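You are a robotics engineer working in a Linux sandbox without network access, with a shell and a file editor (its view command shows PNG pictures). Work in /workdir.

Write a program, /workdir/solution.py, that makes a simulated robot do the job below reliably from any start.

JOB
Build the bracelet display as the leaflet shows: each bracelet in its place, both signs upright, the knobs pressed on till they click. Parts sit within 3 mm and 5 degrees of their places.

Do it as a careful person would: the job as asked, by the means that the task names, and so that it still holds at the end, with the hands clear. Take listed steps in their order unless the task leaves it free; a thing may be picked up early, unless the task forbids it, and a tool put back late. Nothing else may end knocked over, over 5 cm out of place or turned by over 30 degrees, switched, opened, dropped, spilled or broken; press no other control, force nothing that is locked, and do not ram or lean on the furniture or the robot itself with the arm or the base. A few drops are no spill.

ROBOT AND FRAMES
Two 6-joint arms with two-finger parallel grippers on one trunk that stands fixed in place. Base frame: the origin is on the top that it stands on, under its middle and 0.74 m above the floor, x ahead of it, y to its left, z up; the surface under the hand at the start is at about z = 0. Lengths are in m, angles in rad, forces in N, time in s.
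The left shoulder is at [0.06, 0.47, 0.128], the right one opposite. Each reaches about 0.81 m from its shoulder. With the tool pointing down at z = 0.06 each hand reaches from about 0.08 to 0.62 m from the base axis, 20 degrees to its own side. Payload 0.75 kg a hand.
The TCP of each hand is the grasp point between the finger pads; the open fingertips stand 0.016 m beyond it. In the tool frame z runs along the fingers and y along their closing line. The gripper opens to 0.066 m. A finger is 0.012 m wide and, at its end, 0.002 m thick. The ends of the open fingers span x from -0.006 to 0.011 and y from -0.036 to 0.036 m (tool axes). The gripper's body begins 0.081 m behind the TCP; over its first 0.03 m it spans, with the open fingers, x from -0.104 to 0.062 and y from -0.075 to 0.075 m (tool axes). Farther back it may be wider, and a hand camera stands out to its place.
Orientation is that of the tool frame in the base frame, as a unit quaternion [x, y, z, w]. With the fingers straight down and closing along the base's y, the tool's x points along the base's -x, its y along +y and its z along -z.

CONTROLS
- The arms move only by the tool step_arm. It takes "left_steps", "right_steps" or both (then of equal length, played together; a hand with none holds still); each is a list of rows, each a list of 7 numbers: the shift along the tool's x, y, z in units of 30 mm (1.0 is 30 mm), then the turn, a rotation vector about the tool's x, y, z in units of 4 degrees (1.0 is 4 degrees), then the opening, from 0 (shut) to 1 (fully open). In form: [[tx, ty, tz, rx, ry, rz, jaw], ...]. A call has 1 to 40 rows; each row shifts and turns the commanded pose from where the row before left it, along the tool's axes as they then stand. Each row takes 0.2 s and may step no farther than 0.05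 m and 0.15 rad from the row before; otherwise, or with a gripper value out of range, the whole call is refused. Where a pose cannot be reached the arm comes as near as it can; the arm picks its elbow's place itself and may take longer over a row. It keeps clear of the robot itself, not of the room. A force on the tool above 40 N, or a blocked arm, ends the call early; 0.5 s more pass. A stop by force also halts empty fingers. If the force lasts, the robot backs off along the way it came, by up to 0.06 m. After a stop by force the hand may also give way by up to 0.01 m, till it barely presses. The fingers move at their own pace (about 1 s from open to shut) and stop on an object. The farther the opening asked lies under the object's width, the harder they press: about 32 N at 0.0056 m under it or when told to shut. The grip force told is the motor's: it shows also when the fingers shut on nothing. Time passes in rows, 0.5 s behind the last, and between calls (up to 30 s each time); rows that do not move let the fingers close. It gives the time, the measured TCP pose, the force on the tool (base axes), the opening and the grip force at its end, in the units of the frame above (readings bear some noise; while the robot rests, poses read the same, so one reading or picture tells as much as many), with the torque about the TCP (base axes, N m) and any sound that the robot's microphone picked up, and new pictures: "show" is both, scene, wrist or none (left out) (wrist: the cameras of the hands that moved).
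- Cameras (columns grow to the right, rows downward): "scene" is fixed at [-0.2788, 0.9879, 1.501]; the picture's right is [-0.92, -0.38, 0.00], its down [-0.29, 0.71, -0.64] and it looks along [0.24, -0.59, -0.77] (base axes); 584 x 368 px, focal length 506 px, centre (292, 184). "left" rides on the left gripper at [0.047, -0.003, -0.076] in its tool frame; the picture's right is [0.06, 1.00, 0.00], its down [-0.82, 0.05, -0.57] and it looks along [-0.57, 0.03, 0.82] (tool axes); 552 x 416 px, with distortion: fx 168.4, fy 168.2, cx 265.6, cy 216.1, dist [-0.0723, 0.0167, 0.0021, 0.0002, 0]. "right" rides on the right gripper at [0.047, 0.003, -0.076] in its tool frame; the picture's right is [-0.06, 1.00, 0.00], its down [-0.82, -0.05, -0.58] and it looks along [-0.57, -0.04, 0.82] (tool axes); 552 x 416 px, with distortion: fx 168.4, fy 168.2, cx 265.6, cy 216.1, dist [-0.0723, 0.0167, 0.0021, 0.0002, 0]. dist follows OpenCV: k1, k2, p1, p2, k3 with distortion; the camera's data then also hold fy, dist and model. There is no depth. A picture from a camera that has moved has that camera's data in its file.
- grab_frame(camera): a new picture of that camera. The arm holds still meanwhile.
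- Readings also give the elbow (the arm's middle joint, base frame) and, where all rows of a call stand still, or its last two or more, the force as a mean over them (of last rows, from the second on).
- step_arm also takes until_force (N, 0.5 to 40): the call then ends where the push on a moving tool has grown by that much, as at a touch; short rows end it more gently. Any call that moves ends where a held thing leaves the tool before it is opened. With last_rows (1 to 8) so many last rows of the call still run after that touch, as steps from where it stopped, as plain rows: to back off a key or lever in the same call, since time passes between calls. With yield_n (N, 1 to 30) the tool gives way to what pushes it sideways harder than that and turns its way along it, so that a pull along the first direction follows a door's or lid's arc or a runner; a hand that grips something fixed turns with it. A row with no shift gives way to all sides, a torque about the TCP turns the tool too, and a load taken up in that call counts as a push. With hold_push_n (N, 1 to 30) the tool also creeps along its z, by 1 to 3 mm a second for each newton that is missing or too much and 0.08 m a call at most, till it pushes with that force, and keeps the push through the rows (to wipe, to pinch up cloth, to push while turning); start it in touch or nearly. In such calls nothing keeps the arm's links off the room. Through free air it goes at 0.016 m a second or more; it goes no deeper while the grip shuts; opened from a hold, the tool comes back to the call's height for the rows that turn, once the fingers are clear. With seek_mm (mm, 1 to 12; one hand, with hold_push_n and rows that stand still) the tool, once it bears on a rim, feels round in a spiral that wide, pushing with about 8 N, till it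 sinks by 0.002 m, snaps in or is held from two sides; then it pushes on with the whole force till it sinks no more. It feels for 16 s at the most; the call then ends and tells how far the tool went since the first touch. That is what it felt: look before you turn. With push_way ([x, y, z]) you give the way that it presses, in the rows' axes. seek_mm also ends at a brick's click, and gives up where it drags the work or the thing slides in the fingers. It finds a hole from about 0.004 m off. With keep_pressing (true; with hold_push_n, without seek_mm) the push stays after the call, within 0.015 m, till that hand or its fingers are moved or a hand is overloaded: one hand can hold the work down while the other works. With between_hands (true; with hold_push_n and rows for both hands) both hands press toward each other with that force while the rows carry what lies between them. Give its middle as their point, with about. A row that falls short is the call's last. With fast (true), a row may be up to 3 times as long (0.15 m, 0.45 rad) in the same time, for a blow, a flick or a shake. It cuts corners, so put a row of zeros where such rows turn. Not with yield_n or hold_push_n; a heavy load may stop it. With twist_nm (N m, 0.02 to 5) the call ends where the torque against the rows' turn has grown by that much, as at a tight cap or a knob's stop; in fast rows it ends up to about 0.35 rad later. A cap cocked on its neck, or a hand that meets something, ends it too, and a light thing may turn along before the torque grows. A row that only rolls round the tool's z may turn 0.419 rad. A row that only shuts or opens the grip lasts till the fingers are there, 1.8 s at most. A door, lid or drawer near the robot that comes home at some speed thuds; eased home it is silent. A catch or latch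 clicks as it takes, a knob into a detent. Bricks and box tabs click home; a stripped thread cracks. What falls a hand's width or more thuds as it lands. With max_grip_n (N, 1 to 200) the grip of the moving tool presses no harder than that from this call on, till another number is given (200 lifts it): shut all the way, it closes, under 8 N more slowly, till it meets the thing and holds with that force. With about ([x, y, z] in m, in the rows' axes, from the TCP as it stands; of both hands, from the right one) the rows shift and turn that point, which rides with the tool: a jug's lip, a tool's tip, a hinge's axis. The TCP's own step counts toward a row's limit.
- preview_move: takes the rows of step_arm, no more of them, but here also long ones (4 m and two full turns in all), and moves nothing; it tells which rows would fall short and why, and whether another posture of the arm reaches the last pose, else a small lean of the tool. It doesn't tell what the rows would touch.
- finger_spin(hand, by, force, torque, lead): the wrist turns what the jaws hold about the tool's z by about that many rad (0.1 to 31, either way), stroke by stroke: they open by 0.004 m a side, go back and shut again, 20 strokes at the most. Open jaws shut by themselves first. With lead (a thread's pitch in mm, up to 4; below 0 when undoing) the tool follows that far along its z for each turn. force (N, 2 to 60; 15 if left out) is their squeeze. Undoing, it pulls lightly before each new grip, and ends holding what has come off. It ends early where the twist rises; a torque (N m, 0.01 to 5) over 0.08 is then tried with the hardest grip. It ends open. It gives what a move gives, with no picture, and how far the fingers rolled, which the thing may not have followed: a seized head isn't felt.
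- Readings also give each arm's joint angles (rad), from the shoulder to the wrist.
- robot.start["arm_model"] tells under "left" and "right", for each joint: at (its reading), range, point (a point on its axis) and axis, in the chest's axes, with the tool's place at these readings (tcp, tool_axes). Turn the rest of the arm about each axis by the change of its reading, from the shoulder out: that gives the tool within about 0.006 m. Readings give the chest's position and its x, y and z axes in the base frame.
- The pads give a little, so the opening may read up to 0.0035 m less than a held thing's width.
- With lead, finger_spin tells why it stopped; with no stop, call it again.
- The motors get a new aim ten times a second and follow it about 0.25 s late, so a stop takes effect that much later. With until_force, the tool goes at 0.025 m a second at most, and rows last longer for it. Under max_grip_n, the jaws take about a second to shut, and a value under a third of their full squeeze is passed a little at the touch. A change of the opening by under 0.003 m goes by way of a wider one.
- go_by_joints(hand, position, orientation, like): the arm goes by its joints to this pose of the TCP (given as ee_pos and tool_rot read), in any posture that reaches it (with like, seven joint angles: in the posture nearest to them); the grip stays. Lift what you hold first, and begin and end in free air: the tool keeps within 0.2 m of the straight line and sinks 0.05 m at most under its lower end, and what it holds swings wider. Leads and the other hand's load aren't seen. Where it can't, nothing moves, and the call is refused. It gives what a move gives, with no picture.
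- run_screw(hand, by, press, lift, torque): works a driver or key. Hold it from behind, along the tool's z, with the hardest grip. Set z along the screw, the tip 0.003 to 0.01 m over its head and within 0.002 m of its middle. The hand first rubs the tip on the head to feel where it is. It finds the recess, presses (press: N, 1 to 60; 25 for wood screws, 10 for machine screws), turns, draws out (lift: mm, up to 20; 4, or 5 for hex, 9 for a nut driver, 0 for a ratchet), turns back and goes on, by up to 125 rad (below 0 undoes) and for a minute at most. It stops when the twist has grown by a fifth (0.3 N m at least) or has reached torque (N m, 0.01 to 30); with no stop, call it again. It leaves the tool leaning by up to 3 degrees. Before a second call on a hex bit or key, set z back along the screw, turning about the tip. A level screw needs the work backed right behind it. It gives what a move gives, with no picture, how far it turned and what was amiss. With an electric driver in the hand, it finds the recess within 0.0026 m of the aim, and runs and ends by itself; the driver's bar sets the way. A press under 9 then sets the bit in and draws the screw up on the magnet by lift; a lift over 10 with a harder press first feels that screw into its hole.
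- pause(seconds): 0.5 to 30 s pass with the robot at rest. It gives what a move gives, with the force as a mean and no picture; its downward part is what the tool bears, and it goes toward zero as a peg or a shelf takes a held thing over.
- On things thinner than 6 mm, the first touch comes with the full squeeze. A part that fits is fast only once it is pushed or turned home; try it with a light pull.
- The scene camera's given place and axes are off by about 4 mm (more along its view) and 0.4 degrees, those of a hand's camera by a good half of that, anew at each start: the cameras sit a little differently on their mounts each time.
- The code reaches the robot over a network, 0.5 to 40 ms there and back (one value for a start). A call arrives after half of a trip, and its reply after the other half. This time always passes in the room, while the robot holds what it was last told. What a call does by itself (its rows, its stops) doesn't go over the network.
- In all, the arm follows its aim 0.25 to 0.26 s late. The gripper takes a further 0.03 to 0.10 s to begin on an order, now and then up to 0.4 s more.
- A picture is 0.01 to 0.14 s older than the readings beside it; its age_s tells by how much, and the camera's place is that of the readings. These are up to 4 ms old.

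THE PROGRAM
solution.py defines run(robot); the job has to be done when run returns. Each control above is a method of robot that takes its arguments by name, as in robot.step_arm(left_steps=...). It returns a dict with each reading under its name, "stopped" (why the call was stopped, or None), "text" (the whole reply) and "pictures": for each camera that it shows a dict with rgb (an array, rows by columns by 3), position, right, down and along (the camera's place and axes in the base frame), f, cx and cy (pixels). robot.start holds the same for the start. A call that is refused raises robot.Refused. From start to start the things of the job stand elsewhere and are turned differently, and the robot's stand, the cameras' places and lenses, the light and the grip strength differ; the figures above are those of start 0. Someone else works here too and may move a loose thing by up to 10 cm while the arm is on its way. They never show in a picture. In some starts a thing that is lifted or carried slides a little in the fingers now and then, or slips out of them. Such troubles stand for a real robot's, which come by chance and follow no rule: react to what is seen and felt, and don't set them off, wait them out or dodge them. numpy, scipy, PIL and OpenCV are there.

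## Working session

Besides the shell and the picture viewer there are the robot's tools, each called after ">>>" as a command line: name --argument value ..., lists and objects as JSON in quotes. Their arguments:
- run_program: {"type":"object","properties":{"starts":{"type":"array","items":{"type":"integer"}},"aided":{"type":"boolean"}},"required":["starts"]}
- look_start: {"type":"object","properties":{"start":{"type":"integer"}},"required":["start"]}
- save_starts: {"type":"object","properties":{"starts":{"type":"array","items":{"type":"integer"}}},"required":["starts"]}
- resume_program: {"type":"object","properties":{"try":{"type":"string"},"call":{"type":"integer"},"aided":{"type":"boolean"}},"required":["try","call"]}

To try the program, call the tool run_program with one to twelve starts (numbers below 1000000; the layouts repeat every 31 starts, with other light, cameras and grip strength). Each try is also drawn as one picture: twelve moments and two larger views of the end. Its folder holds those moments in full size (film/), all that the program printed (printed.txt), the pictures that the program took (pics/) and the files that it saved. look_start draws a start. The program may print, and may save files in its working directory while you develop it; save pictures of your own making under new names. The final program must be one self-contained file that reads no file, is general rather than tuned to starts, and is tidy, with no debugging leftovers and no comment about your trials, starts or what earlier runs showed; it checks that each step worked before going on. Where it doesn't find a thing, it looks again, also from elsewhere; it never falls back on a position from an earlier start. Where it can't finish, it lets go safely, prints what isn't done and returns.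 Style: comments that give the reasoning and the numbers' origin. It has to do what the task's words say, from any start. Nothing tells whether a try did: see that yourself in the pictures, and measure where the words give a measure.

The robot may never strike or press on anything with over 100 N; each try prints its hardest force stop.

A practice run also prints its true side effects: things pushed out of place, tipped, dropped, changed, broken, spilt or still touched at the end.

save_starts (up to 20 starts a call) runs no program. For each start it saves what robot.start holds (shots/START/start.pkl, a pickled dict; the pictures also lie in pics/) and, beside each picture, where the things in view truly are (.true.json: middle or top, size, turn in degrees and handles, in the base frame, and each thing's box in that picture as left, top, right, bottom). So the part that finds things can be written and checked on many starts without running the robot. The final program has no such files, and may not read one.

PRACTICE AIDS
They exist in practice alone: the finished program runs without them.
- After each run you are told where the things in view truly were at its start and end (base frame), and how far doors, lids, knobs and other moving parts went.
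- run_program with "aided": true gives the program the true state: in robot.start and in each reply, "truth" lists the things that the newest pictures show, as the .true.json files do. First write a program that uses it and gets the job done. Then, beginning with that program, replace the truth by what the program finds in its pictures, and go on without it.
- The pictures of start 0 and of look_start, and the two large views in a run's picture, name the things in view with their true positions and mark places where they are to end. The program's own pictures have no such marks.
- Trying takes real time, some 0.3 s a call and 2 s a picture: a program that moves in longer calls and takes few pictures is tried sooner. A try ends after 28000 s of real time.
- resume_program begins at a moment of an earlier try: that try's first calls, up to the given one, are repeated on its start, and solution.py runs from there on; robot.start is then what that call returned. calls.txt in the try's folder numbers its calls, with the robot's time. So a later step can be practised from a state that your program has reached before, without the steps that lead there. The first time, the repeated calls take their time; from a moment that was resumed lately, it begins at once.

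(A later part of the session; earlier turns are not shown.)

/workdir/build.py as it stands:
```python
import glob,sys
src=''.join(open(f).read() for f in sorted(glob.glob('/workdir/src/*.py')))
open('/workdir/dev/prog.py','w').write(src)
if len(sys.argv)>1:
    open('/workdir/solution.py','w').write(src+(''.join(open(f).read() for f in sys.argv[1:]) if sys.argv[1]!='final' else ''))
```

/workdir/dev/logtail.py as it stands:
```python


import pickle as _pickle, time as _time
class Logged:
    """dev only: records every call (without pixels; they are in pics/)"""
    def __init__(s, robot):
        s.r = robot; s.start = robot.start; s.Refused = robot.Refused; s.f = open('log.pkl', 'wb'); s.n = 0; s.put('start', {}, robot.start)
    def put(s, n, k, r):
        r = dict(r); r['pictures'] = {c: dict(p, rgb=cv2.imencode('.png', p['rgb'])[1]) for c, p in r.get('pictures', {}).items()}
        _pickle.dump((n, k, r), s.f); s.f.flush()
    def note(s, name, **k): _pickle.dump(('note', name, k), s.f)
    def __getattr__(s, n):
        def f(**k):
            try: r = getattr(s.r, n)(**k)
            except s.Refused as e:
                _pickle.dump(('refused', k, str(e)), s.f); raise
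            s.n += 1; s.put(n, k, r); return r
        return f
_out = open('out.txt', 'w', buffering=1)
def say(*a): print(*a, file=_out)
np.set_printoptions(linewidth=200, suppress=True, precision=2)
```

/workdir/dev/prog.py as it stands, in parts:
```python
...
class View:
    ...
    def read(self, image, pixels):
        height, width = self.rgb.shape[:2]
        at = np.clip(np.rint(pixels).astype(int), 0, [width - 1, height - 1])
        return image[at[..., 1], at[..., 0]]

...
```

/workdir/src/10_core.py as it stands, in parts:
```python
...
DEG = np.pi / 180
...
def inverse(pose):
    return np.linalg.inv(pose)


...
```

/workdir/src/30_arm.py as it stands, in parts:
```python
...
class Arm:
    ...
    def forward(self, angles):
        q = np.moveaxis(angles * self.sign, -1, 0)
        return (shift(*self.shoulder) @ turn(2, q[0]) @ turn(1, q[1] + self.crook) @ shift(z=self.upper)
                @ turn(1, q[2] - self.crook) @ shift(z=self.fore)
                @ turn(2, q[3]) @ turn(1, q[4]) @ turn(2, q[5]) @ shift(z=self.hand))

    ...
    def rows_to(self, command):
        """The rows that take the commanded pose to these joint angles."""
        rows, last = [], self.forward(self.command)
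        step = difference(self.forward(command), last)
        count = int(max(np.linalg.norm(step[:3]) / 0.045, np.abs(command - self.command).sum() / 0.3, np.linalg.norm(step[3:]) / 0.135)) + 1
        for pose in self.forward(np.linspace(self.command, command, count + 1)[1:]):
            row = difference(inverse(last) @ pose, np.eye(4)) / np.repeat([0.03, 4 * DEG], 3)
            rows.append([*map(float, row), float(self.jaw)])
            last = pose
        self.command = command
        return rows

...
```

>>> run_program --starts '[3,6,7,10,12,22,27,28,30,17]' --aided true

```text
start 3: the program crashed; ended at 26 s after 16 calls; force stops 0; side effects: none; picture: runs/009_start3/film.png
truly, at the start (base frame, m): display base middle [0.329, -0.088, 0.022], turned -84.0 degrees; display roll middle [0.222, 0.217, 0.049], turned -112.0 degrees; display roll middle [0.396, -0.26, 0.049], turned -112.0 degrees; purple bracelet middle [0.332, -0.434, 0.009], turned -174.0 degrees; teal bracelet middle [0.078, 0.119, 0.009], turned -17.0 degrees; pink bracelet middle [0.052, -0.219, 0.009], turned -169.0 degrees; yellow bracelet middle [0.422, 0.236, 0.009], turned 167.0 degrees; white bracelet middle [0.184, 0.094, 0.009], turned -127.0 degrees; grey bracelet middle [0.21, -0.285, 0.009], turned 164.0 degrees; top bar middle [0.153, -0.136, 0.022], turned -169.0 degrees; header sign middle [0.24, -0.398, 0.035], turned -66.0 degrees; price sign middle [0.185, -0.423, 0.03], turned -66.0 degrees; brass knob middle [0.1, 0.024, 0.011], turned -13.0 degrees; brass knob middle [0.143, 0.004, 0.011], turned 83.0 degrees; leaflet middle [0.581, -0.116, 0.133], turned -89.0 degrees; bar rest middle [0.164, -0.091, 0.006], turned -92.0 degrees
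truly, at the end (base frame, m): display base middle [0.329, -0.088, 0.022], turned -84.0 degrees; display roll middle [0.222, 0.217, 0.049], turned -112.0 degrees; display roll middle [0.396, -0.26, 0.049], turned -112.0 degrees; purple bracelet middle [0.332, -0.434, 0.009], turned -174.0 degrees; teal bracelet middle [0.078, 0.119, 0.009], turned -17.0 degrees; pink bracelet middle [0.052, -0.219, 0.009], turned -169.0 degrees; yellow bracelet middle [0.422, 0.236, 0.009], turned 167.0 degrees; white bracelet middle [0.184, 0.094, 0.009], turned -127.0 degrees; grey bracelet middle [0.21, -0.285, 0.009], turned 164.0 degrees; top bar middle [0.153, -0.136, 0.022], turned -169.0 degrees; brass knob middle [0.1, 0.024, 0.011], turned -13.0 degrees; brass knob middle [0.143, 0.004, 0.011], turned 83.0 degrees; bar rest middle [0.164, -0.091, 0.006], turned -92.0 degrees; cord hook middle [0.34, 0.425, 0.029], turned -90.0 degrees; cord hook middle [0.34, 0.475, 0.029], turned -90.0 degrees; cover plate middle [0.21, 0.397, 0.013], turned -90.0 degrees
Traceback (most recent call last):
  File "solution.py", line 670, in run
    if T is not None: go(A,T); cal(look(A,'base')); break
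                      ~~^^^^^
  File "solution.py", line 647, in go
    A.follow([g] if z>.11 else [(A.joints+g)/2+[0,-.25,0,0,0,0],g],still=1)
    ~~~~~~~~^^^^^^^^^^^^^^^^^^^^^^^^^^^^^^^^^^^^^^^^^^^^^^^^^^^^^^^^^^^^^^^
  File "solution.py", line 497, in follow
    self.send(rows + [[0.0] * 6 + [float(self.jaw)]] * still, **options)
    ~~~~~~~~~^^^^^^^^^^^^^^^^^^^^^^^^^^^^^^^^^^^^^^^^^^^^^^^^^^^^^^^^^^^
  File "solution.py", line 468, in send
    self.take(self.robot.step_arm(**{self.side + "_steps": rows[first:first + 40]}, **(options if last_part else {})))
              ~~~~~~~~~~~~~~~~~~~^^^^^^^^^^^^^^^^^^^^^^^^^^^^^^^^^^^^^^^^^^^^^^^^^^^^^^^^^^^^^^^^^^^^^^^^^^^^^^^^^^^^
  File "solution.py", line 623, in f
    try: r = getattr(s.r, n)(**k)
             ~~~~~~~~~~~~~~~^^^^^
Refused: row 14 steps farther than a row can; nothing moved

start 6: the program crashed; ended at 26 s after 16 calls; force stops 0; side effects: none; picture: runs/009_start6/film.png
truly, at the start (base frame, m): display base middle [0.385, -0.048, 0.022], turned -125.0 degrees; display roll middle [0.492, 0.243, 0.049], turned 49.0 degrees; display roll middle [0.412, -0.464, 0.049], turned -138.0 degrees; purple bracelet middle [0.054, -0.173, 0.009], turned 36.0 degrees; teal bracelet middle [0.104, 0.254, 0.009], turned -94.0 degrees; pink bracelet middle [0.464, -0.29, 0.009], turned -7.0 degrees; yellow bracelet middle [0.331, 0.159, 0.009], turned -12.0 degrees; white bracelet middle [0.228, 0.163, 0.009], turned 92.0 degrees; grey bracelet middle [0.289, -0.264, 0.009], turned 105.0 degrees; top bar middle [0.105, 0.075, 0.01], turned -98.0 degrees; header sign middle [0.203, -0.357, 0.035], turned -82.0 degrees; price sign middle [0.143, -0.365, 0.03], turned -82.0 degrees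; brass knob middle [0.449, 0.143, 0.011], turned 46.0 degrees; brass knob middle [0.133, -0.047, 0.011], turned 96.0 degrees; hand crank middle [0.404, 0.32, 0.031], turned -180.0 degrees; cord hook middle [0.39, 0.375, 0.029], turned -90.0 degrees
truly, at the end (base frame, m): display base middle [0.385, -0.048, 0.022], turned -125.0 degrees; display roll middle [0.492, 0.243, 0.049], turned 49.0 degrees; display roll middle [0.412, -0.464, 0.049], turned -138.0 degrees; purple bracelet middle [0.054, -0.173, 0.009], turned 36.0 degrees; teal bracelet middle [0.104, 0.254, 0.009], turned -94.0 degrees; pink bracelet middle [0.464, -0.29, 0.009], turned -7.0 degrees; yellow bracelet middle [0.331, 0.159, 0.009], turned -12.0 degrees; white bracelet middle [0.228, 0.163, 0.009], turned 92.0 degrees; grey bracelet middle [0.289, -0.264, 0.009], turned 105.0 degrees; top bar middle [0.105, 0.075, 0.01], turned -98.0 degrees; price sign middle [0.143, -0.365, 0.03], turned -82.0 degrees; brass knob middle [0.449, 0.143, 0.011], turned 46.0 degrees; brass knob middle [0.133, -0.047, 0.011], turned 96.0 degrees; bar rest middle [0.21, -0.08, 0.006], turned -90.0 degrees; cover plate middle [0.26, 0.397, 0.013], turned -90.0 degrees; cord hook middle [0.39, 0.475, 0.029], turned -90.0 degrees
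Traceback (most recent call last):
  File "solution.py", line 670, in run
    if T is not None: go(A,T); cal(look(A,'base')); break
                      ~~^^^^^
  File "solution.py", line 647, in go
    A.follow([g] if z>.11 else [(A.joints+g)/2+[0,-.25,0,0,0,0],g],still=1)
    ~~~~~~~~^^^^^^^^^^^^^^^^^^^^^^^^^^^^^^^^^^^^^^^^^^^^^^^^^^^^^^^^^^^^^^^
  File "solution.py", line 497, in follow
    self.send(rows + [[0.0] * 6 + [float(self.jaw)]] * still, **options)
    ~~~~~~~~~^^^^^^^^^^^^^^^^^^^^^^^^^^^^^^^^^^^^^^^^^^^^^^^^^^^^^^^^^^^
  File "solution.py", line 468, in send
    self.take(self.robot.step_arm(**{self.side + "_steps": rows[first:first + 40]}, **(options if last_part else {})))
              ~~~~~~~~~~~~~~~~~~~^^^^^^^^^^^^^^^^^^^^^^^^^^^^^^^^^^^^^^^^^^^^^^^^^^^^^^^^^^^^^^^^^^^^^^^^^^^^^^^^^^^^
  File "solution.py", line 623, in f
    try: r = getattr(s.r, n)(**k)
             ~~~~~~~~~~~~~~~^^^^^
Refused: row 15 steps farther than a row can; nothing moved

start 7: the program crashed; ended at 27 s after 16 calls; force stops 0; side effects: none; picture: runs/009_start7/film.png
truly, at the start (base frame, m): display base middle [0.406, -0.085, 0.022], turned -107.0 degrees; display roll middle [0.496, 0.262, 0.049], turned -56.0 degrees; display roll middle [0.274, -0.476, 0.049], turned 51.0 degrees; purple bracelet middle [0.247, -0.192, 0.009], turned 24.0 degrees; teal bracelet middle [0.202, 0.159, 0.009], turned 90.0 degrees; pink bracelet middle [0.446, -0.402, 0.009], turned -76.0 degrees; yellow bracelet middle [0.435, 0.162, 0.009], turned -9.0 degrees; white bracelet middle [0.322, 0.149, 0.009], turned 44.0 degrees; grey bracelet middle [0.418, -0.302, 0.009], turned 162.0 degrees; top bar middle [0.187, -0.008, 0.016], turned -3.0 degrees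; header sign middle [0.241, -0.363, 0.035], turned -95.0 degrees; price sign middle [0.181, -0.358, 0.03], turned -95.0 degrees; brass knob middle [0.483, 0.083, 0.011], turned 172.0 degrees; brass knob middle [0.126, 0.164, 0.011], turned 38.0 degrees; bar rest middle [0.199, -0.074, 0.006], turned -105.0 degrees; hand crank middle [0.404, 0.32, 0.031], turned -180.0 degrees
truly, at the end (base frame, m): display base middle [0.406, -0.085, 0.022], turned -107.0 degrees; display roll middle [0.496, 0.262, 0.049], turned -56.0 degrees; display roll middle [0.274, -0.476, 0.049], turned 51.0 degrees; purple bracelet middle [0.247, -0.192, 0.009], turned 24.0 degrees; teal bracelet middle [0.202, 0.159, 0.009], turned 90.0 degrees; pink bracelet middle [0.446, -0.402, 0.009], turned -76.0 degrees; yellow bracelet middle [0.435, 0.162, 0.009], turned -9.0 degrees; white bracelet middle [0.322, 0.149, 0.009], turned 44.0 degrees; grey bracelet middle [0.418, -0.302, 0.009], turned 162.0 degrees; top bar middle [0.187, -0.008, 0.016], turned -3.0 degrees; header sign middle [0.241, -0.363, 0.035], turned -95.0 degrees; price sign middle [0.181, -0.358, 0.03], turned -95.0 degrees; brass knob middle [0.483, 0.083, 0.011], turned 172.0 degrees; brass knob middle [0.126, 0.164, 0.011], turned 38.0 degrees; bar rest middle [0.199, -0.074, 0.006], turned -105.0 degrees; cover plate middle [0.26, 0.397, 0.013], turned -90.0 degrees
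Traceback (most recent call last):
  File "solution.py", line 670, in run
    if T is not None: go(A,T); cal(look(A,'base')); break
                      ~~^^^^^
  File "solution.py", line 647, in go
    A.follow([g] if z>.11 else [(A.joints+g)/2+[0,-.25,0,0,0,0],g],still=1)
    ~~~~~~~~^^^^^^^^^^^^^^^^^^^^^^^^^^^^^^^^^^^^^^^^^^^^^^^^^^^^^^^^^^^^^^^
  File "solution.py", line 497, in follow
    self.send(rows + [[0.0] * 6 + [float(self.jaw)]] * still, **options)
    ~~~~~~~~~^^^^^^^^^^^^^^^^^^^^^^^^^^^^^^^^^^^^^^^^^^^^^^^^^^^^^^^^^^^
  File "solution.py", line 468, in send
    self.take(self.robot.step_arm(**{self.side + "_steps": rows[first:first + 40]}, **(options if last_part else {})))
              ~~~~~~~~~~~~~~~~~~~^^^^^^^^^^^^^^^^^^^^^^^^^^^^^^^^^^^^^^^^^^^^^^^^^^^^^^^^^^^^^^^^^^^^^^^^^^^^^^^^^^^^
  File "solution.py", line 623, in f
    try: r = getattr(s.r, n)(**k)
             ~~~~~~~~~~~~~~~^^^^^
Refused: row 15 steps farther than a row can; nothing moved

start 10: the program crashed; ended at 26 s after 16 calls; force stops 0; side effects: none; picture: runs/009_start10/film.png
truly, at the start (base frame, m): display base middle [0.393, -0.067, 0.022], turned 1.0 degrees; display roll middle [0.467, 0.248, 0.049], turned -164.0 degrees; display roll middle [0.446, -0.357, 0.049], turned -96.0 degrees; purple bracelet middle [0.088, -0.33, 0.009], turned 113.0 degrees; teal bracelet middle [0.203, 0.084, 0.009], turned -43.0 degrees; pink bracelet middle [0.376, -0.207, 0.009], turned -46.0 degrees; yellow bracelet middle [0.467, 0.096, 0.009], turned -96.0 degrees; white bracelet middle [0.357, 0.101, 0.009], turned -128.0 degrees; grey bracelet middle [0.364, -0.341, 0.009], turned -66.0 degrees; top bar middle [0.161, -0.102, 0.01], turned -91.0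 degrees; header sign middle [0.268, -0.303, 0.035], turned -93.0 degrees; price sign middle [0.208, -0.3, 0.03], turned -93.0 degrees; brass knob middle [0.137, 0.257, 0.011], turned -119.0 degrees; brass knob middle [0.256, 0.179, 0.011], turned 55.0 degrees; sign holder middle [0.238, -0.301, 0.01], turned -93.0 degrees; hand crank middle [0.404, 0.32, 0.031], turned -180.0 degrees
truly, at the end (base frame, m): display base middle [0.393, -0.067, 0.022], turned 1.0 degrees; display roll middle [0.467, 0.248, 0.049], turned -164.0 degrees; display roll middle [0.446, -0.357, 0.049], turned -96.0 degrees; purple bracelet middle [0.088, -0.33, 0.009], turned 113.0 degrees; teal bracelet middle [0.203, 0.084, 0.009], turned -43.0 degrees; pink bracelet middle [0.376, -0.207, 0.009], turned -46.0 degrees; yellow bracelet middle [0.467, 0.096, 0.009], turned -96.0 degrees; white bracelet middle [0.357, 0.101, 0.009], turned -128.0 degrees; grey bracelet middle [0.364, -0.341, 0.009], turned -66.0 degrees; top bar middle [0.161, -0.102, 0.01], turned -91.0 degrees; header sign middle [0.268, -0.303, 0.035], turned -93.0 degrees; price sign middle [0.208, -0.3, 0.03], turned -93.0 degrees; brass knob middle [0.137, 0.257, 0.011], turned -119.0 degrees; brass knob middle [0.256, 0.179, 0.011], turned 55.0 degrees; bar rest middle [0.21, -0.08, 0.006], turned -90.0 degrees; sign holder middle [0.238, -0.301, 0.01], turned -93.0 degrees
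Traceback (most recent call last):
  File "solution.py", line 670, in run
    if T is not None: go(A,T); cal(look(A,'base')); break
                      ~~^^^^^
  File "solution.py", line 647, in go
    A.follow([g] if z>.11 else [(A.joints+g)/2+[0,-.25,0,0,0,0],g],still=1)
    ~~~~~~~~^^^^^^^^^^^^^^^^^^^^^^^^^^^^^^^^^^^^^^^^^^^^^^^^^^^^^^^^^^^^^^^
  File "solution.py", line 497, in follow
    self.send(rows + [[0.0] * 6 + [float(self.jaw)]] * still, **options)
    ~~~~~~~~~^^^^^^^^^^^^^^^^^^^^^^^^^^^^^^^^^^^^^^^^^^^^^^^^^^^^^^^^^^^
  File "solution.py", line 468, in send
    self.take(self.robot.step_arm(**{self.side + "_steps": rows[first:first + 40]}, **(options if last_part else {})))
              ~~~~~~~~~~~~~~~~~~~^^^^^^^^^^^^^^^^^^^^^^^^^^^^^^^^^^^^^^^^^^^^^^^^^^^^^^^^^^^^^^^^^^^^^^^^^^^^^^^^^^^^
  File "solution.py", line 623, in f
    try: r = getattr(s.r, n)(**k)
             ~~~~~~~~~~~~~~~^^^^^
Refused: row 14 steps farther than a row can; nothing moved

start 12: the program crashed; ended at 26 s after 16 calls; force stops 0; side effects: none; picture: runs/009_start12/film.png
truly, at the start (base frame, m): display base middle [0.378, -0.14, 0.022], turned -175.0 degrees; display roll middle [0.073, -0.117, 0.049], turned -176.0 degrees; display roll middle [0.197, -0.459, 0.049], turned 99.0 degrees; purple bracelet middle [0.096, -0.336, 0.009], turned -167.0 degrees; teal bracelet middle [0.261, 0.015, 0.009], turned -107.0 degrees; pink bracelet middle [0.373, -0.289, 0.009], turned -48.0 degrees; yellow bracelet middle [0.448, 0.002, 0.009], turned 70.0 degrees; white bracelet middle [0.512, 0.114, 0.009], turned 97.0 degrees; grey bracelet middle [0.378, -0.48, 0.009], turned -19.0 degrees; top bar middle [0.12, 0.081, 0.01], turned -12.0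 degrees; header sign middle [0.261, -0.359, 0.035], turned -96.0 degrees; price sign middle [0.201, -0.353, 0.03], turned -96.0 degrees; brass knob middle [0.336, 0.071, 0.011], turned 74.0 degrees; brass knob middle [0.334, 0.005, 0.011], turned -162.0 degrees; hand crank middle [0.404, 0.22, 0.031], turned -180.0 degrees; cord hook middle [0.39, 0.275, 0.029], turned -90.0 degrees
truly, at the end (base frame, m): display base middle [0.378, -0.14, 0.022], turned -175.0 degrees; display roll middle [0.073, -0.117, 0.049], turned -176.0 degrees; display roll middle [0.197, -0.459, 0.049], turned 99.0 degrees; purple bracelet middle [0.096, -0.336, 0.009], turned -167.0 degrees; teal bracelet middle [0.261, 0.015, 0.009], turned -107.0 degrees; pink bracelet middle [0.373, -0.289, 0.009], turned -48.0 degrees; yellow bracelet middle [0.448, 0.002, 0.009], turned 70.0 degrees; white bracelet middle [0.512, 0.114, 0.009], turned 97.0 degrees; grey bracelet middle [0.378, -0.48, 0.009], turned -19.0 degrees; top bar middle [0.12, 0.081, 0.01], turned -12.0 degrees; header sign middle [0.261, -0.359, 0.035], turned -96.0 degrees; price sign middle [0.201, -0.353, 0.03], turned -96.0 degrees; brass knob middle [0.336, 0.071, 0.011], turned 74.0 degrees; brass knob middle [0.334, 0.005, 0.011], turned -162.0 degrees; bar rest middle [0.21, -0.18, 0.006], turned -90.0 degrees; sign holder middle [0.231, -0.356, 0.01], turned -96.0 degrees
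Traceback (most recent call last):
  File "solution.py", line 670, in run
    if T is not None: go(A,T); cal(look(A,'base')); break
                      ~~^^^^^
  File "solution.py", line 647, in go
    A.follow([g] if z>.11 else [(A.joints+g)/2+[0,-.25,0,0,0,0],g],still=1)
    ~~~~~~~~^^^^^^^^^^^^^^^^^^^^^^^^^^^^^^^^^^^^^^^^^^^^^^^^^^^^^^^^^^^^^^^
  File "solution.py", line 497, in follow
    self.send(rows + [[0.0] * 6 + [float(self.jaw)]] * still, **options)
    ~~~~~~~~~^^^^^^^^^^^^^^^^^^^^^^^^^^^^^^^^^^^^^^^^^^^^^^^^^^^^^^^^^^^
  File "solution.py", line 468, in send
    self.take(self.robot.step_arm(**{self.side + "_steps": rows[first:first + 40]}, **(options if last_part else {})))
              ~~~~~~~~~~~~~~~~~~~^^^^^^^^^^^^^^^^^^^^^^^^^^^^^^^^^^^^^^^^^^^^^^^^^^^^^^^^^^^^^^^^^^^^^^^^^^^^^^^^^^^^
  File "solution.py", line 623, in f
    try: r = getattr(s.r, n)(**k)
             ~~~~~~~~~~~~~~~^^^^^
Refused: row 14 steps farther than a row can; nothing moved

start 22: the program crashed; ended at 26 s after 16 calls; force stops 0; side effects: none; picture: runs/009_start22/film.png
truly, at the start (base frame, m): display base middle [0.372, -0.08, 0.022], turned -89.0 degrees; display roll middle [0.333, 0.212, 0.049], turned -69.0 degrees; display roll middle [0.238, -0.403, 0.049], turned -21.0 degrees; purple bracelet middle [0.397, -0.439, 0.009], turned 147.0 degrees; teal bracelet middle [0.087, -0.092, 0.009], turned -173.0 degrees; pink bracelet middle [0.446, -0.325, 0.009], turned 156.0 degrees; yellow bracelet middle [0.519, 0.179, 0.009], turned 63.0 degrees; white bracelet middle [0.224, 0.116, 0.009], turned -39.0 degrees; grey bracelet middle [0.336, -0.274, 0.009], turned 8.0 degrees; top bar middle [0.257, -0.047, 0.015], turned -75.0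 degrees; header sign middle [0.203, -0.267, 0.035], turned -99.0 degrees; price sign middle [0.144, -0.257, 0.03], turned -99.0 degrees; brass knob middle [0.484, -0.014, 0.011], turned -40.0 degrees; brass knob middle [0.231, 0.24, 0.011], turned -109.0 degrees; bar rest middle [0.23, -0.092, 0.006], turned -76.0 degrees; sign holder middle [0.173, -0.262, 0.01], turned -99.0 degrees
truly, at the end (base frame, m): display base middle [0.372, -0.08, 0.022], turned -89.0 degrees; display roll middle [0.333, 0.212, 0.049], turned -69.0 degrees; display roll middle [0.238, -0.403, 0.049], turned -21.0 degrees; purple bracelet middle [0.397, -0.439, 0.009], turned 147.0 degrees; teal bracelet middle [0.087, -0.092, 0.009], turned -173.0 degrees; pink bracelet middle [0.446, -0.325, 0.009], turned 156.0 degrees; yellow bracelet middle [0.519, 0.179, 0.009], turned 63.0 degrees; white bracelet middle [0.224, 0.116, 0.009], turned -39.0 degrees; grey bracelet middle [0.336, -0.274, 0.009], turned 8.0 degrees; top bar middle [0.257, -0.047, 0.015], turned -75.0 degrees; header sign middle [0.203, -0.267, 0.035], turned -99.0 degrees; brass knob middle [0.484, -0.014, 0.011], turned -40.0 degrees; brass knob middle [0.231, 0.24, 0.011], turned -109.0 degrees; bar rest middle [0.23, -0.092, 0.006], turned -76.0 degrees; sign holder middle [0.173, -0.262, 0.01], turned -99.0 degrees; cover plate middle [0.26, 0.397, 0.013], turned -90.0 degrees
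Traceback (most recent call last):
  File "solution.py", line 670, in run
    if T is not None: go(A,T); cal(look(A,'base')); break
                      ~~^^^^^
  File "solution.py", line 647, in go
    A.follow([g] if z>.11 else [(A.joints+g)/2+[0,-.25,0,0,0,0],g],still=1)
    ~~~~~~~~^^^^^^^^^^^^^^^^^^^^^^^^^^^^^^^^^^^^^^^^^^^^^^^^^^^^^^^^^^^^^^^
  File "solution.py", line 497, in follow
    self.send(rows + [[0.0] * 6 + [float(self.jaw)]] * still, **options)
    ~~~~~~~~~^^^^^^^^^^^^^^^^^^^^^^^^^^^^^^^^^^^^^^^^^^^^^^^^^^^^^^^^^^^
  File "solution.py", line 468, in send
    self.take(self.robot.step_arm(**{self.side + "_steps": rows[first:first + 40]}, **(options if last_part else {})))
              ~~~~~~~~~~~~~~~~~~~^^^^^^^^^^^^^^^^^^^^^^^^^^^^^^^^^^^^^^^^^^^^^^^^^^^^^^^^^^^^^^^^^^^^^^^^^^^^^^^^^^^^
  File "solution.py", line 623, in f
    try: r = getattr(s.r, n)(**k)
             ~~~~~~~~~~~~~~~^^^^^
Refused: row 14 steps farther than a row can; nothing moved

start 27: the program crashed; ended at 26 s after 16 calls; force stops 0; side effects: none; picture: runs/009_start27/film.png
truly, at the start (base frame, m): display base middle [0.355, -0.027, 0.022], turned 85.0 degrees; display roll middle [0.265, 0.197, 0.049], turned -77.0 degrees; display roll middle [0.237, -0.188, 0.049], turned 147.0 degrees; purple bracelet middle [0.128, -0.215, 0.009], turned 21.0 degrees; teal bracelet middle [0.169, 0.138, 0.009], turned 115.0 degrees; pink bracelet middle [0.379, -0.334, 0.009], turned -8.0 degrees; yellow bracelet middle [0.571, 0.184, 0.009], turned 1.0 degrees; white bracelet middle [0.401, 0.206, 0.009], turned -178.0 degrees; grey bracelet middle [0.519, -0.345, 0.009], turned 5.0 degrees; top bar middle [0.129, -0.024, 0.01], turned -44.0 degrees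; header sign middle [0.221, -0.366, 0.035], turned -72.0 degrees; price sign middle [0.164, -0.385, 0.03], turned -72.0 degrees; brass knob middle [0.494, -0.082, 0.011], turned -77.0 degrees; brass knob middle [0.474, 0.079, 0.011], turned 158.0 degrees; bar rest middle [0.224, -0.069, 0.006], turned -71.0 degrees; hand crank middle [0.404, 0.32, 0.031], turned -180.0 degrees
truly, at the end (base frame, m): display base middle [0.355, -0.027, 0.022], turned 85.0 degrees; display roll middle [0.265, 0.197, 0.049], turned -77.0 degrees; display roll middle [0.237, -0.188, 0.049], turned 147.0 degrees; purple bracelet middle [0.128, -0.215, 0.009], turned 21.0 degrees; teal bracelet middle [0.169, 0.138, 0.009], turned 115.0 degrees; pink bracelet middle [0.379, -0.334, 0.009], turned -8.0 degrees; yellow bracelet middle [0.571, 0.184, 0.009], turned 1.0 degrees; white bracelet middle [0.401, 0.206, 0.009], turned -178.0 degrees; grey bracelet middle [0.519, -0.345, 0.009], turned 5.0 degrees; top bar middle [0.129, -0.024, 0.01], turned -44.0 degrees; brass knob middle [0.494, -0.082, 0.011], turned -77.0 degrees; brass knob middle [0.474, 0.079, 0.011], turned 158.0 degrees; bar rest middle [0.224, -0.069, 0.006], turned -71.0 degrees; cover plate middle [0.26, 0.397, 0.013], turned -90.0 degrees; cord hook middle [0.39, 0.475, 0.029], turned -90.0 degrees; cord hook middle [0.39, 0.425, 0.029], turned -90.0 degrees
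Traceback (most recent call last):
  File "solution.py", line 670, in run
    if T is not None: go(A,T); cal(look(A,'base')); break
                      ~~^^^^^
  File "solution.py", line 647, in go
    A.follow([g] if z>.11 else [(A.joints+g)/2+[0,-.25,0,0,0,0],g],still=1)
    ~~~~~~~~^^^^^^^^^^^^^^^^^^^^^^^^^^^^^^^^^^^^^^^^^^^^^^^^^^^^^^^^^^^^^^^
  File "solution.py", line 497, in follow
    self.send(rows + [[0.0] * 6 + [float(self.jaw)]] * still, **options)
    ~~~~~~~~~^^^^^^^^^^^^^^^^^^^^^^^^^^^^^^^^^^^^^^^^^^^^^^^^^^^^^^^^^^^
  File "solution.py", line 468, in send
    self.take(self.robot.step_arm(**{self.side + "_steps": rows[first:first + 40]}, **(options if last_part else {})))
              ~~~~~~~~~~~~~~~~~~~^^^^^^^^^^^^^^^^^^^^^^^^^^^^^^^^^^^^^^^^^^^^^^^^^^^^^^^^^^^^^^^^^^^^^^^^^^^^^^^^^^^^
  File "solution.py", line 623, in f
    try: r = getattr(s.r, n)(**k)
             ~~~~~~~~~~~~~~~^^^^^
Refused: row 17 steps farther than a row can; nothing moved

start 28: the program crashed; ended at 27 s after 16 calls; force stops 0; side effects: none; picture: runs/009_start28/film.png
truly, at the start (base frame, m): display base middle [0.334, -0.179, 0.022], turned -93.0 degrees; display roll middle [0.295, 0.154, 0.049], turned -35.0 degrees; display roll middle [0.277, -0.496, 0.049], turned -148.0 degrees; purple bracelet middle [0.53, -0.486, 0.009], turned 21.0 degrees; teal bracelet middle [0.189, 0.004, 0.009], turned 108.0 degrees; pink bracelet middle [0.473, -0.263, 0.009], turned -81.0 degrees; yellow bracelet middle [0.471, 0.04, 0.009], turned -159.0 degrees; white bracelet middle [0.333, 0.04, 0.009], turned 95.0 degrees; grey bracelet middle [0.387, -0.395, 0.009], turned 13.0 degrees; top bar middle [0.133, -0.198, 0.01], turned 101.0 degrees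; header sign middle [0.177, -0.375, 0.035], turned -120.0 degrees; price sign middle [0.125, -0.345, 0.03], turned -120.0 degrees; brass knob middle [0.24, 0.099, 0.011], turned -110.0 degrees; brass knob middle [0.233, -0.067, 0.011], turned 1.0 degrees; hand crank middle [0.404, 0.22, 0.031], turned -180.0 degrees; bar rest middle [0.21, -0.18, 0.006], turned -90.0 degrees
truly, at the end (base frame, m): display base middle [0.334, -0.179, 0.022], turned -93.0 degrees; display roll middle [0.295, 0.154, 0.049], turned -35.0 degrees; display roll middle [0.277, -0.496, 0.049], turned -148.0 degrees; purple bracelet middle [0.53, -0.486, 0.009], turned 21.0 degrees; teal bracelet middle [0.189, 0.004, 0.009], turned 108.0 degrees; pink bracelet middle [0.473, -0.263, 0.009], turned -81.0 degrees; yellow bracelet middle [0.471, 0.04, 0.009], turned -159.0 degrees; white bracelet middle [0.333, 0.04, 0.009], turned 95.0 degrees; grey bracelet middle [0.387, -0.395, 0.009], turned 13.0 degrees; top bar middle [0.133, -0.198, 0.01], turned 101.0 degrees; header sign middle [0.177, -0.375, 0.035], turned -120.0 degrees; price sign middle [0.125, -0.345, 0.03], turned -120.0 degrees; brass knob middle [0.24, 0.099, 0.011], turned -110.0 degrees; brass knob middle [0.233, -0.067, 0.011], turned 1.0 degrees; bar rest middle [0.21, -0.18, 0.006], turned -90.0 degrees; sign holder middle [0.151, -0.36, 0.01], turned -120.0 degrees
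Traceback (most recent call last):
  File "solution.py", line 670, in run
    if T is not None: go(A,T); cal(look(A,'base')); break
                      ~~^^^^^
  File "solution.py", line 647, in go
    A.follow([g] if z>.11 else [(A.joints+g)/2+[0,-.25,0,0,0,0],g],still=1)
    ~~~~~~~~^^^^^^^^^^^^^^^^^^^^^^^^^^^^^^^^^^^^^^^^^^^^^^^^^^^^^^^^^^^^^^^
  File "solution.py", line 497, in follow
    self.send(rows + [[0.0] * 6 + [float(self.jaw)]] * still, **options)
    ~~~~~~~~~^^^^^^^^^^^^^^^^^^^^^^^^^^^^^^^^^^^^^^^^^^^^^^^^^^^^^^^^^^^
  File "solution.py", line 468, in send
    self.take(self.robot.step_arm(**{self.side + "_steps": rows[first:first + 40]}, **(options if last_part else {})))
              ~~~~~~~~~~~~~~~~~~~^^^^^^^^^^^^^^^^^^^^^^^^^^^^^^^^^^^^^^^^^^^^^^^^^^^^^^^^^^^^^^^^^^^^^^^^^^^^^^^^^^^^
  File "solution.py", line 623, in f
    try: r = getattr(s.r, n)(**k)
             ~~~~~~~~~~~~~~~^^^^^
Refused: row 15 steps farther than a row can; nothing moved

start 30: the program crashed; ended at 26 s after 16 calls; force stops 0; side effects: none; picture: runs/009_start30/film.png
truly, at the start (base frame, m): display base middle [0.376, -0.086, 0.022], turned -99.0 degrees; display roll middle [0.433, 0.259, 0.049], turned -14.0 degrees; display roll middle [0.211, -0.426, 0.049], turned 80.0 degrees; purple bracelet middle [0.097, -0.331, 0.009], turned -69.0 degrees; teal bracelet middle [0.133, -0.013, 0.009], turned 178.0 degrees; pink bracelet middle [0.349, -0.299, 0.009], turned 171.0 degrees; yellow bracelet middle [0.434, 0.132, 0.009], turned 111.0 degrees; white bracelet middle [0.255, 0.217, 0.009], turned -83.0 degrees; grey bracelet middle [0.583, -0.424, 0.009], turned -164.0 degrees; top bar middle [0.219, -0.102, 0.022], turned 80.0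 degrees; header sign middle [0.263, -0.313, 0.035], turned -92.0 degrees; price sign middle [0.203, -0.31, 0.03], turned -92.0 degrees; brass knob middle [0.084, 0.053, 0.011], turned 141.0 degrees; brass knob middle [0.358, 0.106, 0.011], turned 62.0 degrees; bar rest middle [0.232, -0.141, 0.006], turned -70.0 degrees; sign holder middle [0.233, -0.312, 0.01], turned -92.0 degrees
truly, at the end (base frame, m): display base middle [0.376, -0.086, 0.022], turned -99.0 degrees; display roll middle [0.433, 0.259, 0.049], turned -14.0 degrees; display roll middle [0.211, -0.426, 0.049], turned 80.0 degrees; purple bracelet middle [0.097, -0.331, 0.009], turned -69.0 degrees; teal bracelet middle [0.133, -0.013, 0.009], turned 178.0 degrees; pink bracelet middle [0.349, -0.299, 0.009], turned 171.0 degrees; yellow bracelet middle [0.434, 0.132, 0.009], turned 111.0 degrees; white bracelet middle [0.255, 0.217, 0.009], turned -83.0 degrees; grey bracelet middle [0.583, -0.424, 0.009], turned -164.0 degrees; top bar middle [0.219, -0.102, 0.022], turned 80.0 degrees; header sign middle [0.263, -0.313, 0.035], turned -92.0 degrees; price sign middle [0.203, -0.31, 0.03], turned -92.0 degrees; brass knob middle [0.084, 0.053, 0.011], turned 141.0 degrees; brass knob middle [0.358, 0.106, 0.011], turned 62.0 degrees; bar rest middle [0.232, -0.141, 0.006], turned -70.0 degrees; sign holder middle [0.233, -0.312, 0.01], turned -92.0 degrees
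Traceback (most recent call last):
  File "solution.py", line 670, in run
    if T is not None: go(A,T); cal(look(A,'base')); break
                      ~~^^^^^
  File "solution.py", line 647, in go
    A.follow([g] if z>.11 else [(A.joints+g)/2+[0,-.25,0,0,0,0],g],still=1)
    ~~~~~~~~^^^^^^^^^^^^^^^^^^^^^^^^^^^^^^^^^^^^^^^^^^^^^^^^^^^^^^^^^^^^^^^
  File "solution.py", line 497, in follow
    self.send(rows + [[0.0] * 6 + [float(self.jaw)]] * still, **options)
    ~~~~~~~~~^^^^^^^^^^^^^^^^^^^^^^^^^^^^^^^^^^^^^^^^^^^^^^^^^^^^^^^^^^^
  File "solution.py", line 468, in send
    self.take(self.robot.step_arm(**{self.side + "_steps": rows[first:first + 40]}, **(options if last_part else {})))
              ~~~~~~~~~~~~~~~~~~~^^^^^^^^^^^^^^^^^^^^^^^^^^^^^^^^^^^^^^^^^^^^^^^^^^^^^^^^^^^^^^^^^^^^^^^^^^^^^^^^^^^^
  File "solution.py", line 623, in f
    try: r = getattr(s.r, n)(**k)
             ~~~~~~~~~~~~~~~^^^^^
Refused: row 15 steps farther than a row can; nothing moved

start 17: the program crashed; ended at 26 s after 16 calls; force stops 0; side effects: none; picture: runs/009_start17/film.png
truly, at the start (base frame, m): display base middle [0.348, -0.082, 0.022], turned -88.0 degrees; display roll middle [0.138, 0.242, 0.049], turned -130.0 degrees; display roll middle [0.474, -0.066, 0.049], turned 142.0 degrees; purple bracelet middle [0.34, -0.453, 0.009], turned -148.0 degrees; teal bracelet middle [0.331, 0.117, 0.009], turned 143.0 degrees; pink bracelet middle [0.535, -0.362, 0.009], turned 125.0 degrees; yellow bracelet middle [0.126, 0.137, 0.009], turned -119.0 degrees; white bracelet middle [0.437, 0.183, 0.009], turned -87.0 degrees; grey bracelet middle [0.175, -0.267, 0.009], turned -155.0 degrees; top bar middle [0.133, -0.103, 0.019], turned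 47.0 degrees; header sign middle [0.345, -0.313, 0.035], turned -58.0 degrees; price sign middle [0.294, -0.345, 0.03], turned -58.0 degrees; brass knob middle [0.477, 0.099, 0.011], turned 153.0 degrees; brass knob middle [0.159, 0.021, 0.011], turned 54.0 degrees; sign holder middle [0.32, -0.329, 0.01], turned -58.0 degrees; bar rest middle [0.173, -0.083, 0.006], turned -103.0 degrees
truly, at the end (base frame, m): display base middle [0.348, -0.082, 0.022], turned -88.0 degrees; display roll middle [0.138, 0.242, 0.049], turned -130.0 degrees; display roll middle [0.474, -0.066, 0.049], turned 142.0 degrees; purple bracelet middle [0.34, -0.453, 0.009], turned -148.0 degrees; teal bracelet middle [0.331, 0.117, 0.009], turned 143.0 degrees; pink bracelet middle [0.535, -0.362, 0.009], turned 125.0 degrees; yellow bracelet middle [0.126, 0.137, 0.009], turned -119.0 degrees; white bracelet middle [0.437, 0.183, 0.009], turned -87.0 degrees; grey bracelet middle [0.175, -0.267, 0.009], turned -155.0 degrees; top bar middle [0.133, -0.103, 0.019], turned 47.0 degrees; header sign middle [0.345, -0.313, 0.035], turned -58.0 degrees; price sign middle [0.294, -0.345, 0.03], turned -58.0 degrees; brass knob middle [0.477, 0.099, 0.011], turned 153.0 degrees; brass knob middle [0.159, 0.021, 0.011], turned 54.0 degrees; bar rest middle [0.173, -0.083, 0.006], turned -103.0 degrees; sign holder middle [0.32, -0.329, 0.01], turned -58.0 degrees
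Traceback (most recent call last):
  File "solution.py", line 670, in run
    if T is not None: go(A,T); cal(look(A,'base')); break
                      ~~^^^^^
  File "solution.py", line 647, in go
    A.follow([g] if z>.11 else [(A.joints+g)/2+[0,-.25,0,0,0,0],g],still=1)
    ~~~~~~~~^^^^^^^^^^^^^^^^^^^^^^^^^^^^^^^^^^^^^^^^^^^^^^^^^^^^^^^^^^^^^^^
  File "solution.py", line 497, in follow
    self.send(rows + [[0.0] * 6 + [float(self.jaw)]] * still, **options)
    ~~~~~~~~~^^^^^^^^^^^^^^^^^^^^^^^^^^^^^^^^^^^^^^^^^^^^^^^^^^^^^^^^^^^
  File "solution.py", line 468, in send
    self.take(self.robot.step_arm(**{self.side + "_steps": rows[first:first + 40]}, **(options if last_part else {})))
              ~~~~~~~~~~~~~~~~~~~^^^^^^^^^^^^^^^^^^^^^^^^^^^^^^^^^^^^^^^^^^^^^^^^^^^^^^^^^^^^^^^^^^^^^^^^^^^^^^^^^^^^
  File "solution.py", line 623, in f
    try: r = getattr(s.r, n)(**k)
             ~~~~~~~~~~~~~~~^^^^^
Refused: row 16 steps farther than a row can; nothing moved
```

```bash
cd /workdir && python3 - <<'E'
s=open('src/30_arm.py').read()
i=s.index('        rows, last = [], self.forward(self.command)'); j=s.index('        self.command = command\n')
s=s[:i]+'''        for count in itertools.count(int(np.abs(command - self.command).sum() / 0.3) + 1):
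            poses = self.forward(np.linspace(self.command, command, count + 1))
            steps = inverse(poses[:-1]) @ poses[1:]
            shifts, turns = steps[:, :3, 3], Rotation.from_matrix(steps[:, :3, :3]).as_rotvec()
            if np.linalg.norm(shifts, axis=1).max() < 0.045 and np.linalg.norm(turns, axis=1).max() < 0.14:      # a row's limits
                break
        rows = np.c_[shifts / 0.03, turns / (4 * DEG), np.full(count, self.jaw)].tolist()
'''+s[j:]
open('src/30_arm.py','w').write(s)
s=open('src/10_core.py').read()
open('src/10_core.py','w').write('import itertools\n\n'+s)
E
cat > dev/guard.py <<'E'

_run = run
def run(robot):
    import traceback
    try: _run(robot)
    except Exception as e:
        say(traceback.format_exc()); print('EXC', repr(e)[:100])
E
python3 build.py dev/logtail.py dev/e2.py dev/guard.py
```

```text
(no output)
```

>>> run_program --starts '[7]' --aided true

```text
start 7: the program ran to its end; ended at 127 s after 71 calls; force stops 0; side effects: none; picture: runs/010_start7/film.png
truly, at the start (base frame, m): display base middle [0.406, -0.085, 0.022], turned -107.0 degrees; display roll middle [0.496, 0.262, 0.049], turned -56.0 degrees; display roll middle [0.274, -0.476, 0.049], turned 51.0 degrees; purple bracelet middle [0.247, -0.192, 0.009], turned 24.0 degrees; teal bracelet middle [0.202, 0.159, 0.009], turned 90.0 degrees; pink bracelet middle [0.446, -0.402, 0.009], turned -76.0 degrees; yellow bracelet middle [0.435, 0.162, 0.009], turned -9.0 degrees; white bracelet middle [0.322, 0.149, 0.009], turned 44.0 degrees; grey bracelet middle [0.418, -0.302, 0.009], turned 162.0 degrees; top bar middle [0.187, -0.008, 0.016], turned -3.0 degrees; header sign middle [0.241, -0.363,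 0.035], turned -95.0 degrees; price sign middle [0.181, -0.358, 0.03], turned -95.0 degrees; brass knob middle [0.483, 0.083, 0.011], turned 172.0 degrees; brass knob middle [0.126, 0.164, 0.011], turned 38.0 degrees; bar rest middle [0.199, -0.074, 0.006], turned -105.0 degrees; hand crank middle [0.404, 0.32, 0.031], turned -180.0 degrees
truly, at the end (base frame, m): display base middle [0.406, -0.085, 0.022], turned -107.0 degrees; display roll middle [0.496, 0.262, 0.049], turned -56.0 degrees; display roll middle [0.274, -0.476, 0.049], turned 51.0 degrees; purple bracelet middle [0.247, -0.192, 0.009], turned 24.0 degrees; teal bracelet middle [0.202, 0.159, 0.009], turned 90.0 degrees; pink bracelet middle [0.446, -0.402, 0.009], turned -76.0 degrees; yellow bracelet middle [0.435, 0.162, 0.009], turned -9.0 degrees; white bracelet middle [0.322, 0.149, 0.009], turned 44.0 degrees; grey bracelet middle [0.418, -0.302, 0.009], turned 162.0 degrees; top bar middle [0.187, -0.008, 0.016], turned -3.0 degrees; header sign middle [0.241, -0.363, 0.035], turned -95.0 degrees; price sign middle [0.181, -0.358, 0.03], turned -95.0 degrees; brass knob middle [0.483, 0.083, 0.011], turned 172.0 degrees; brass knob middle [0.126, 0.164, 0.011], turned 38.0 degrees; cover plate middle [0.26, 0.397, 0.013], turned -90.0 degrees; sign holder middle [0.211, -0.361, 0.01], turned -95.0 degrees
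```

```bash
cd /workdir; cat runs/010_start7/out.txt
```

```text
0.8187934160232544 [np.float64(0.7366359585490173), np.float64(0.8868060827255249)]
right 0.89 70 [  0.     0.    15.28  58.88 -26.77   0.25]
right 0.87 156 [  3.06   0.     0.29   2.28  -5.86 -10.85]
right 0.95 135 [-2.01 -0.04 -1.62 -5.91 -3.38  3.56]
right 0.96 148 [-0.17 -0.36 -0.3   1.36  1.21  4.57]
right 0.93 158 [-0.17  0.8   1.3  -0.72  1.62  0.45]
right 0.88 128 [ 1.36 -0.74  0.13 -3.62 -1.46 -4.36]
no vantage leaflet
0.9136981964111328 [np.float64(0.8697121890145354), np.float64(0.9786217013193715)]
left 0.98 62 [ 26.35   3.07   3.13 -33.45   8.36 108.98]
left 0.96 141 [ -5.92  -3.63   5.2  -16.89  -5.27  -4.93]
left 0.95 155 [-0.12  0.69  0.39  4.77  3.09  0.51]
left 0.97 145 [ 0.09 -0.27  0.42  0.22 -3.97 -0.36]
left 0.98 180 [-0.61  0.99 -1.02 -0.28  3.34 -0.4 ]
left 0.93 157 [1.41 0.6  1.13 3.69 5.21 3.35]
[array([ 0.4 , -0.09, -0.31])] [ 0.01 -0.    0.01 -0.03  0.05  0.01] [ 0.02  0.   -0.01 -0.02  0.03 -0.09]
```

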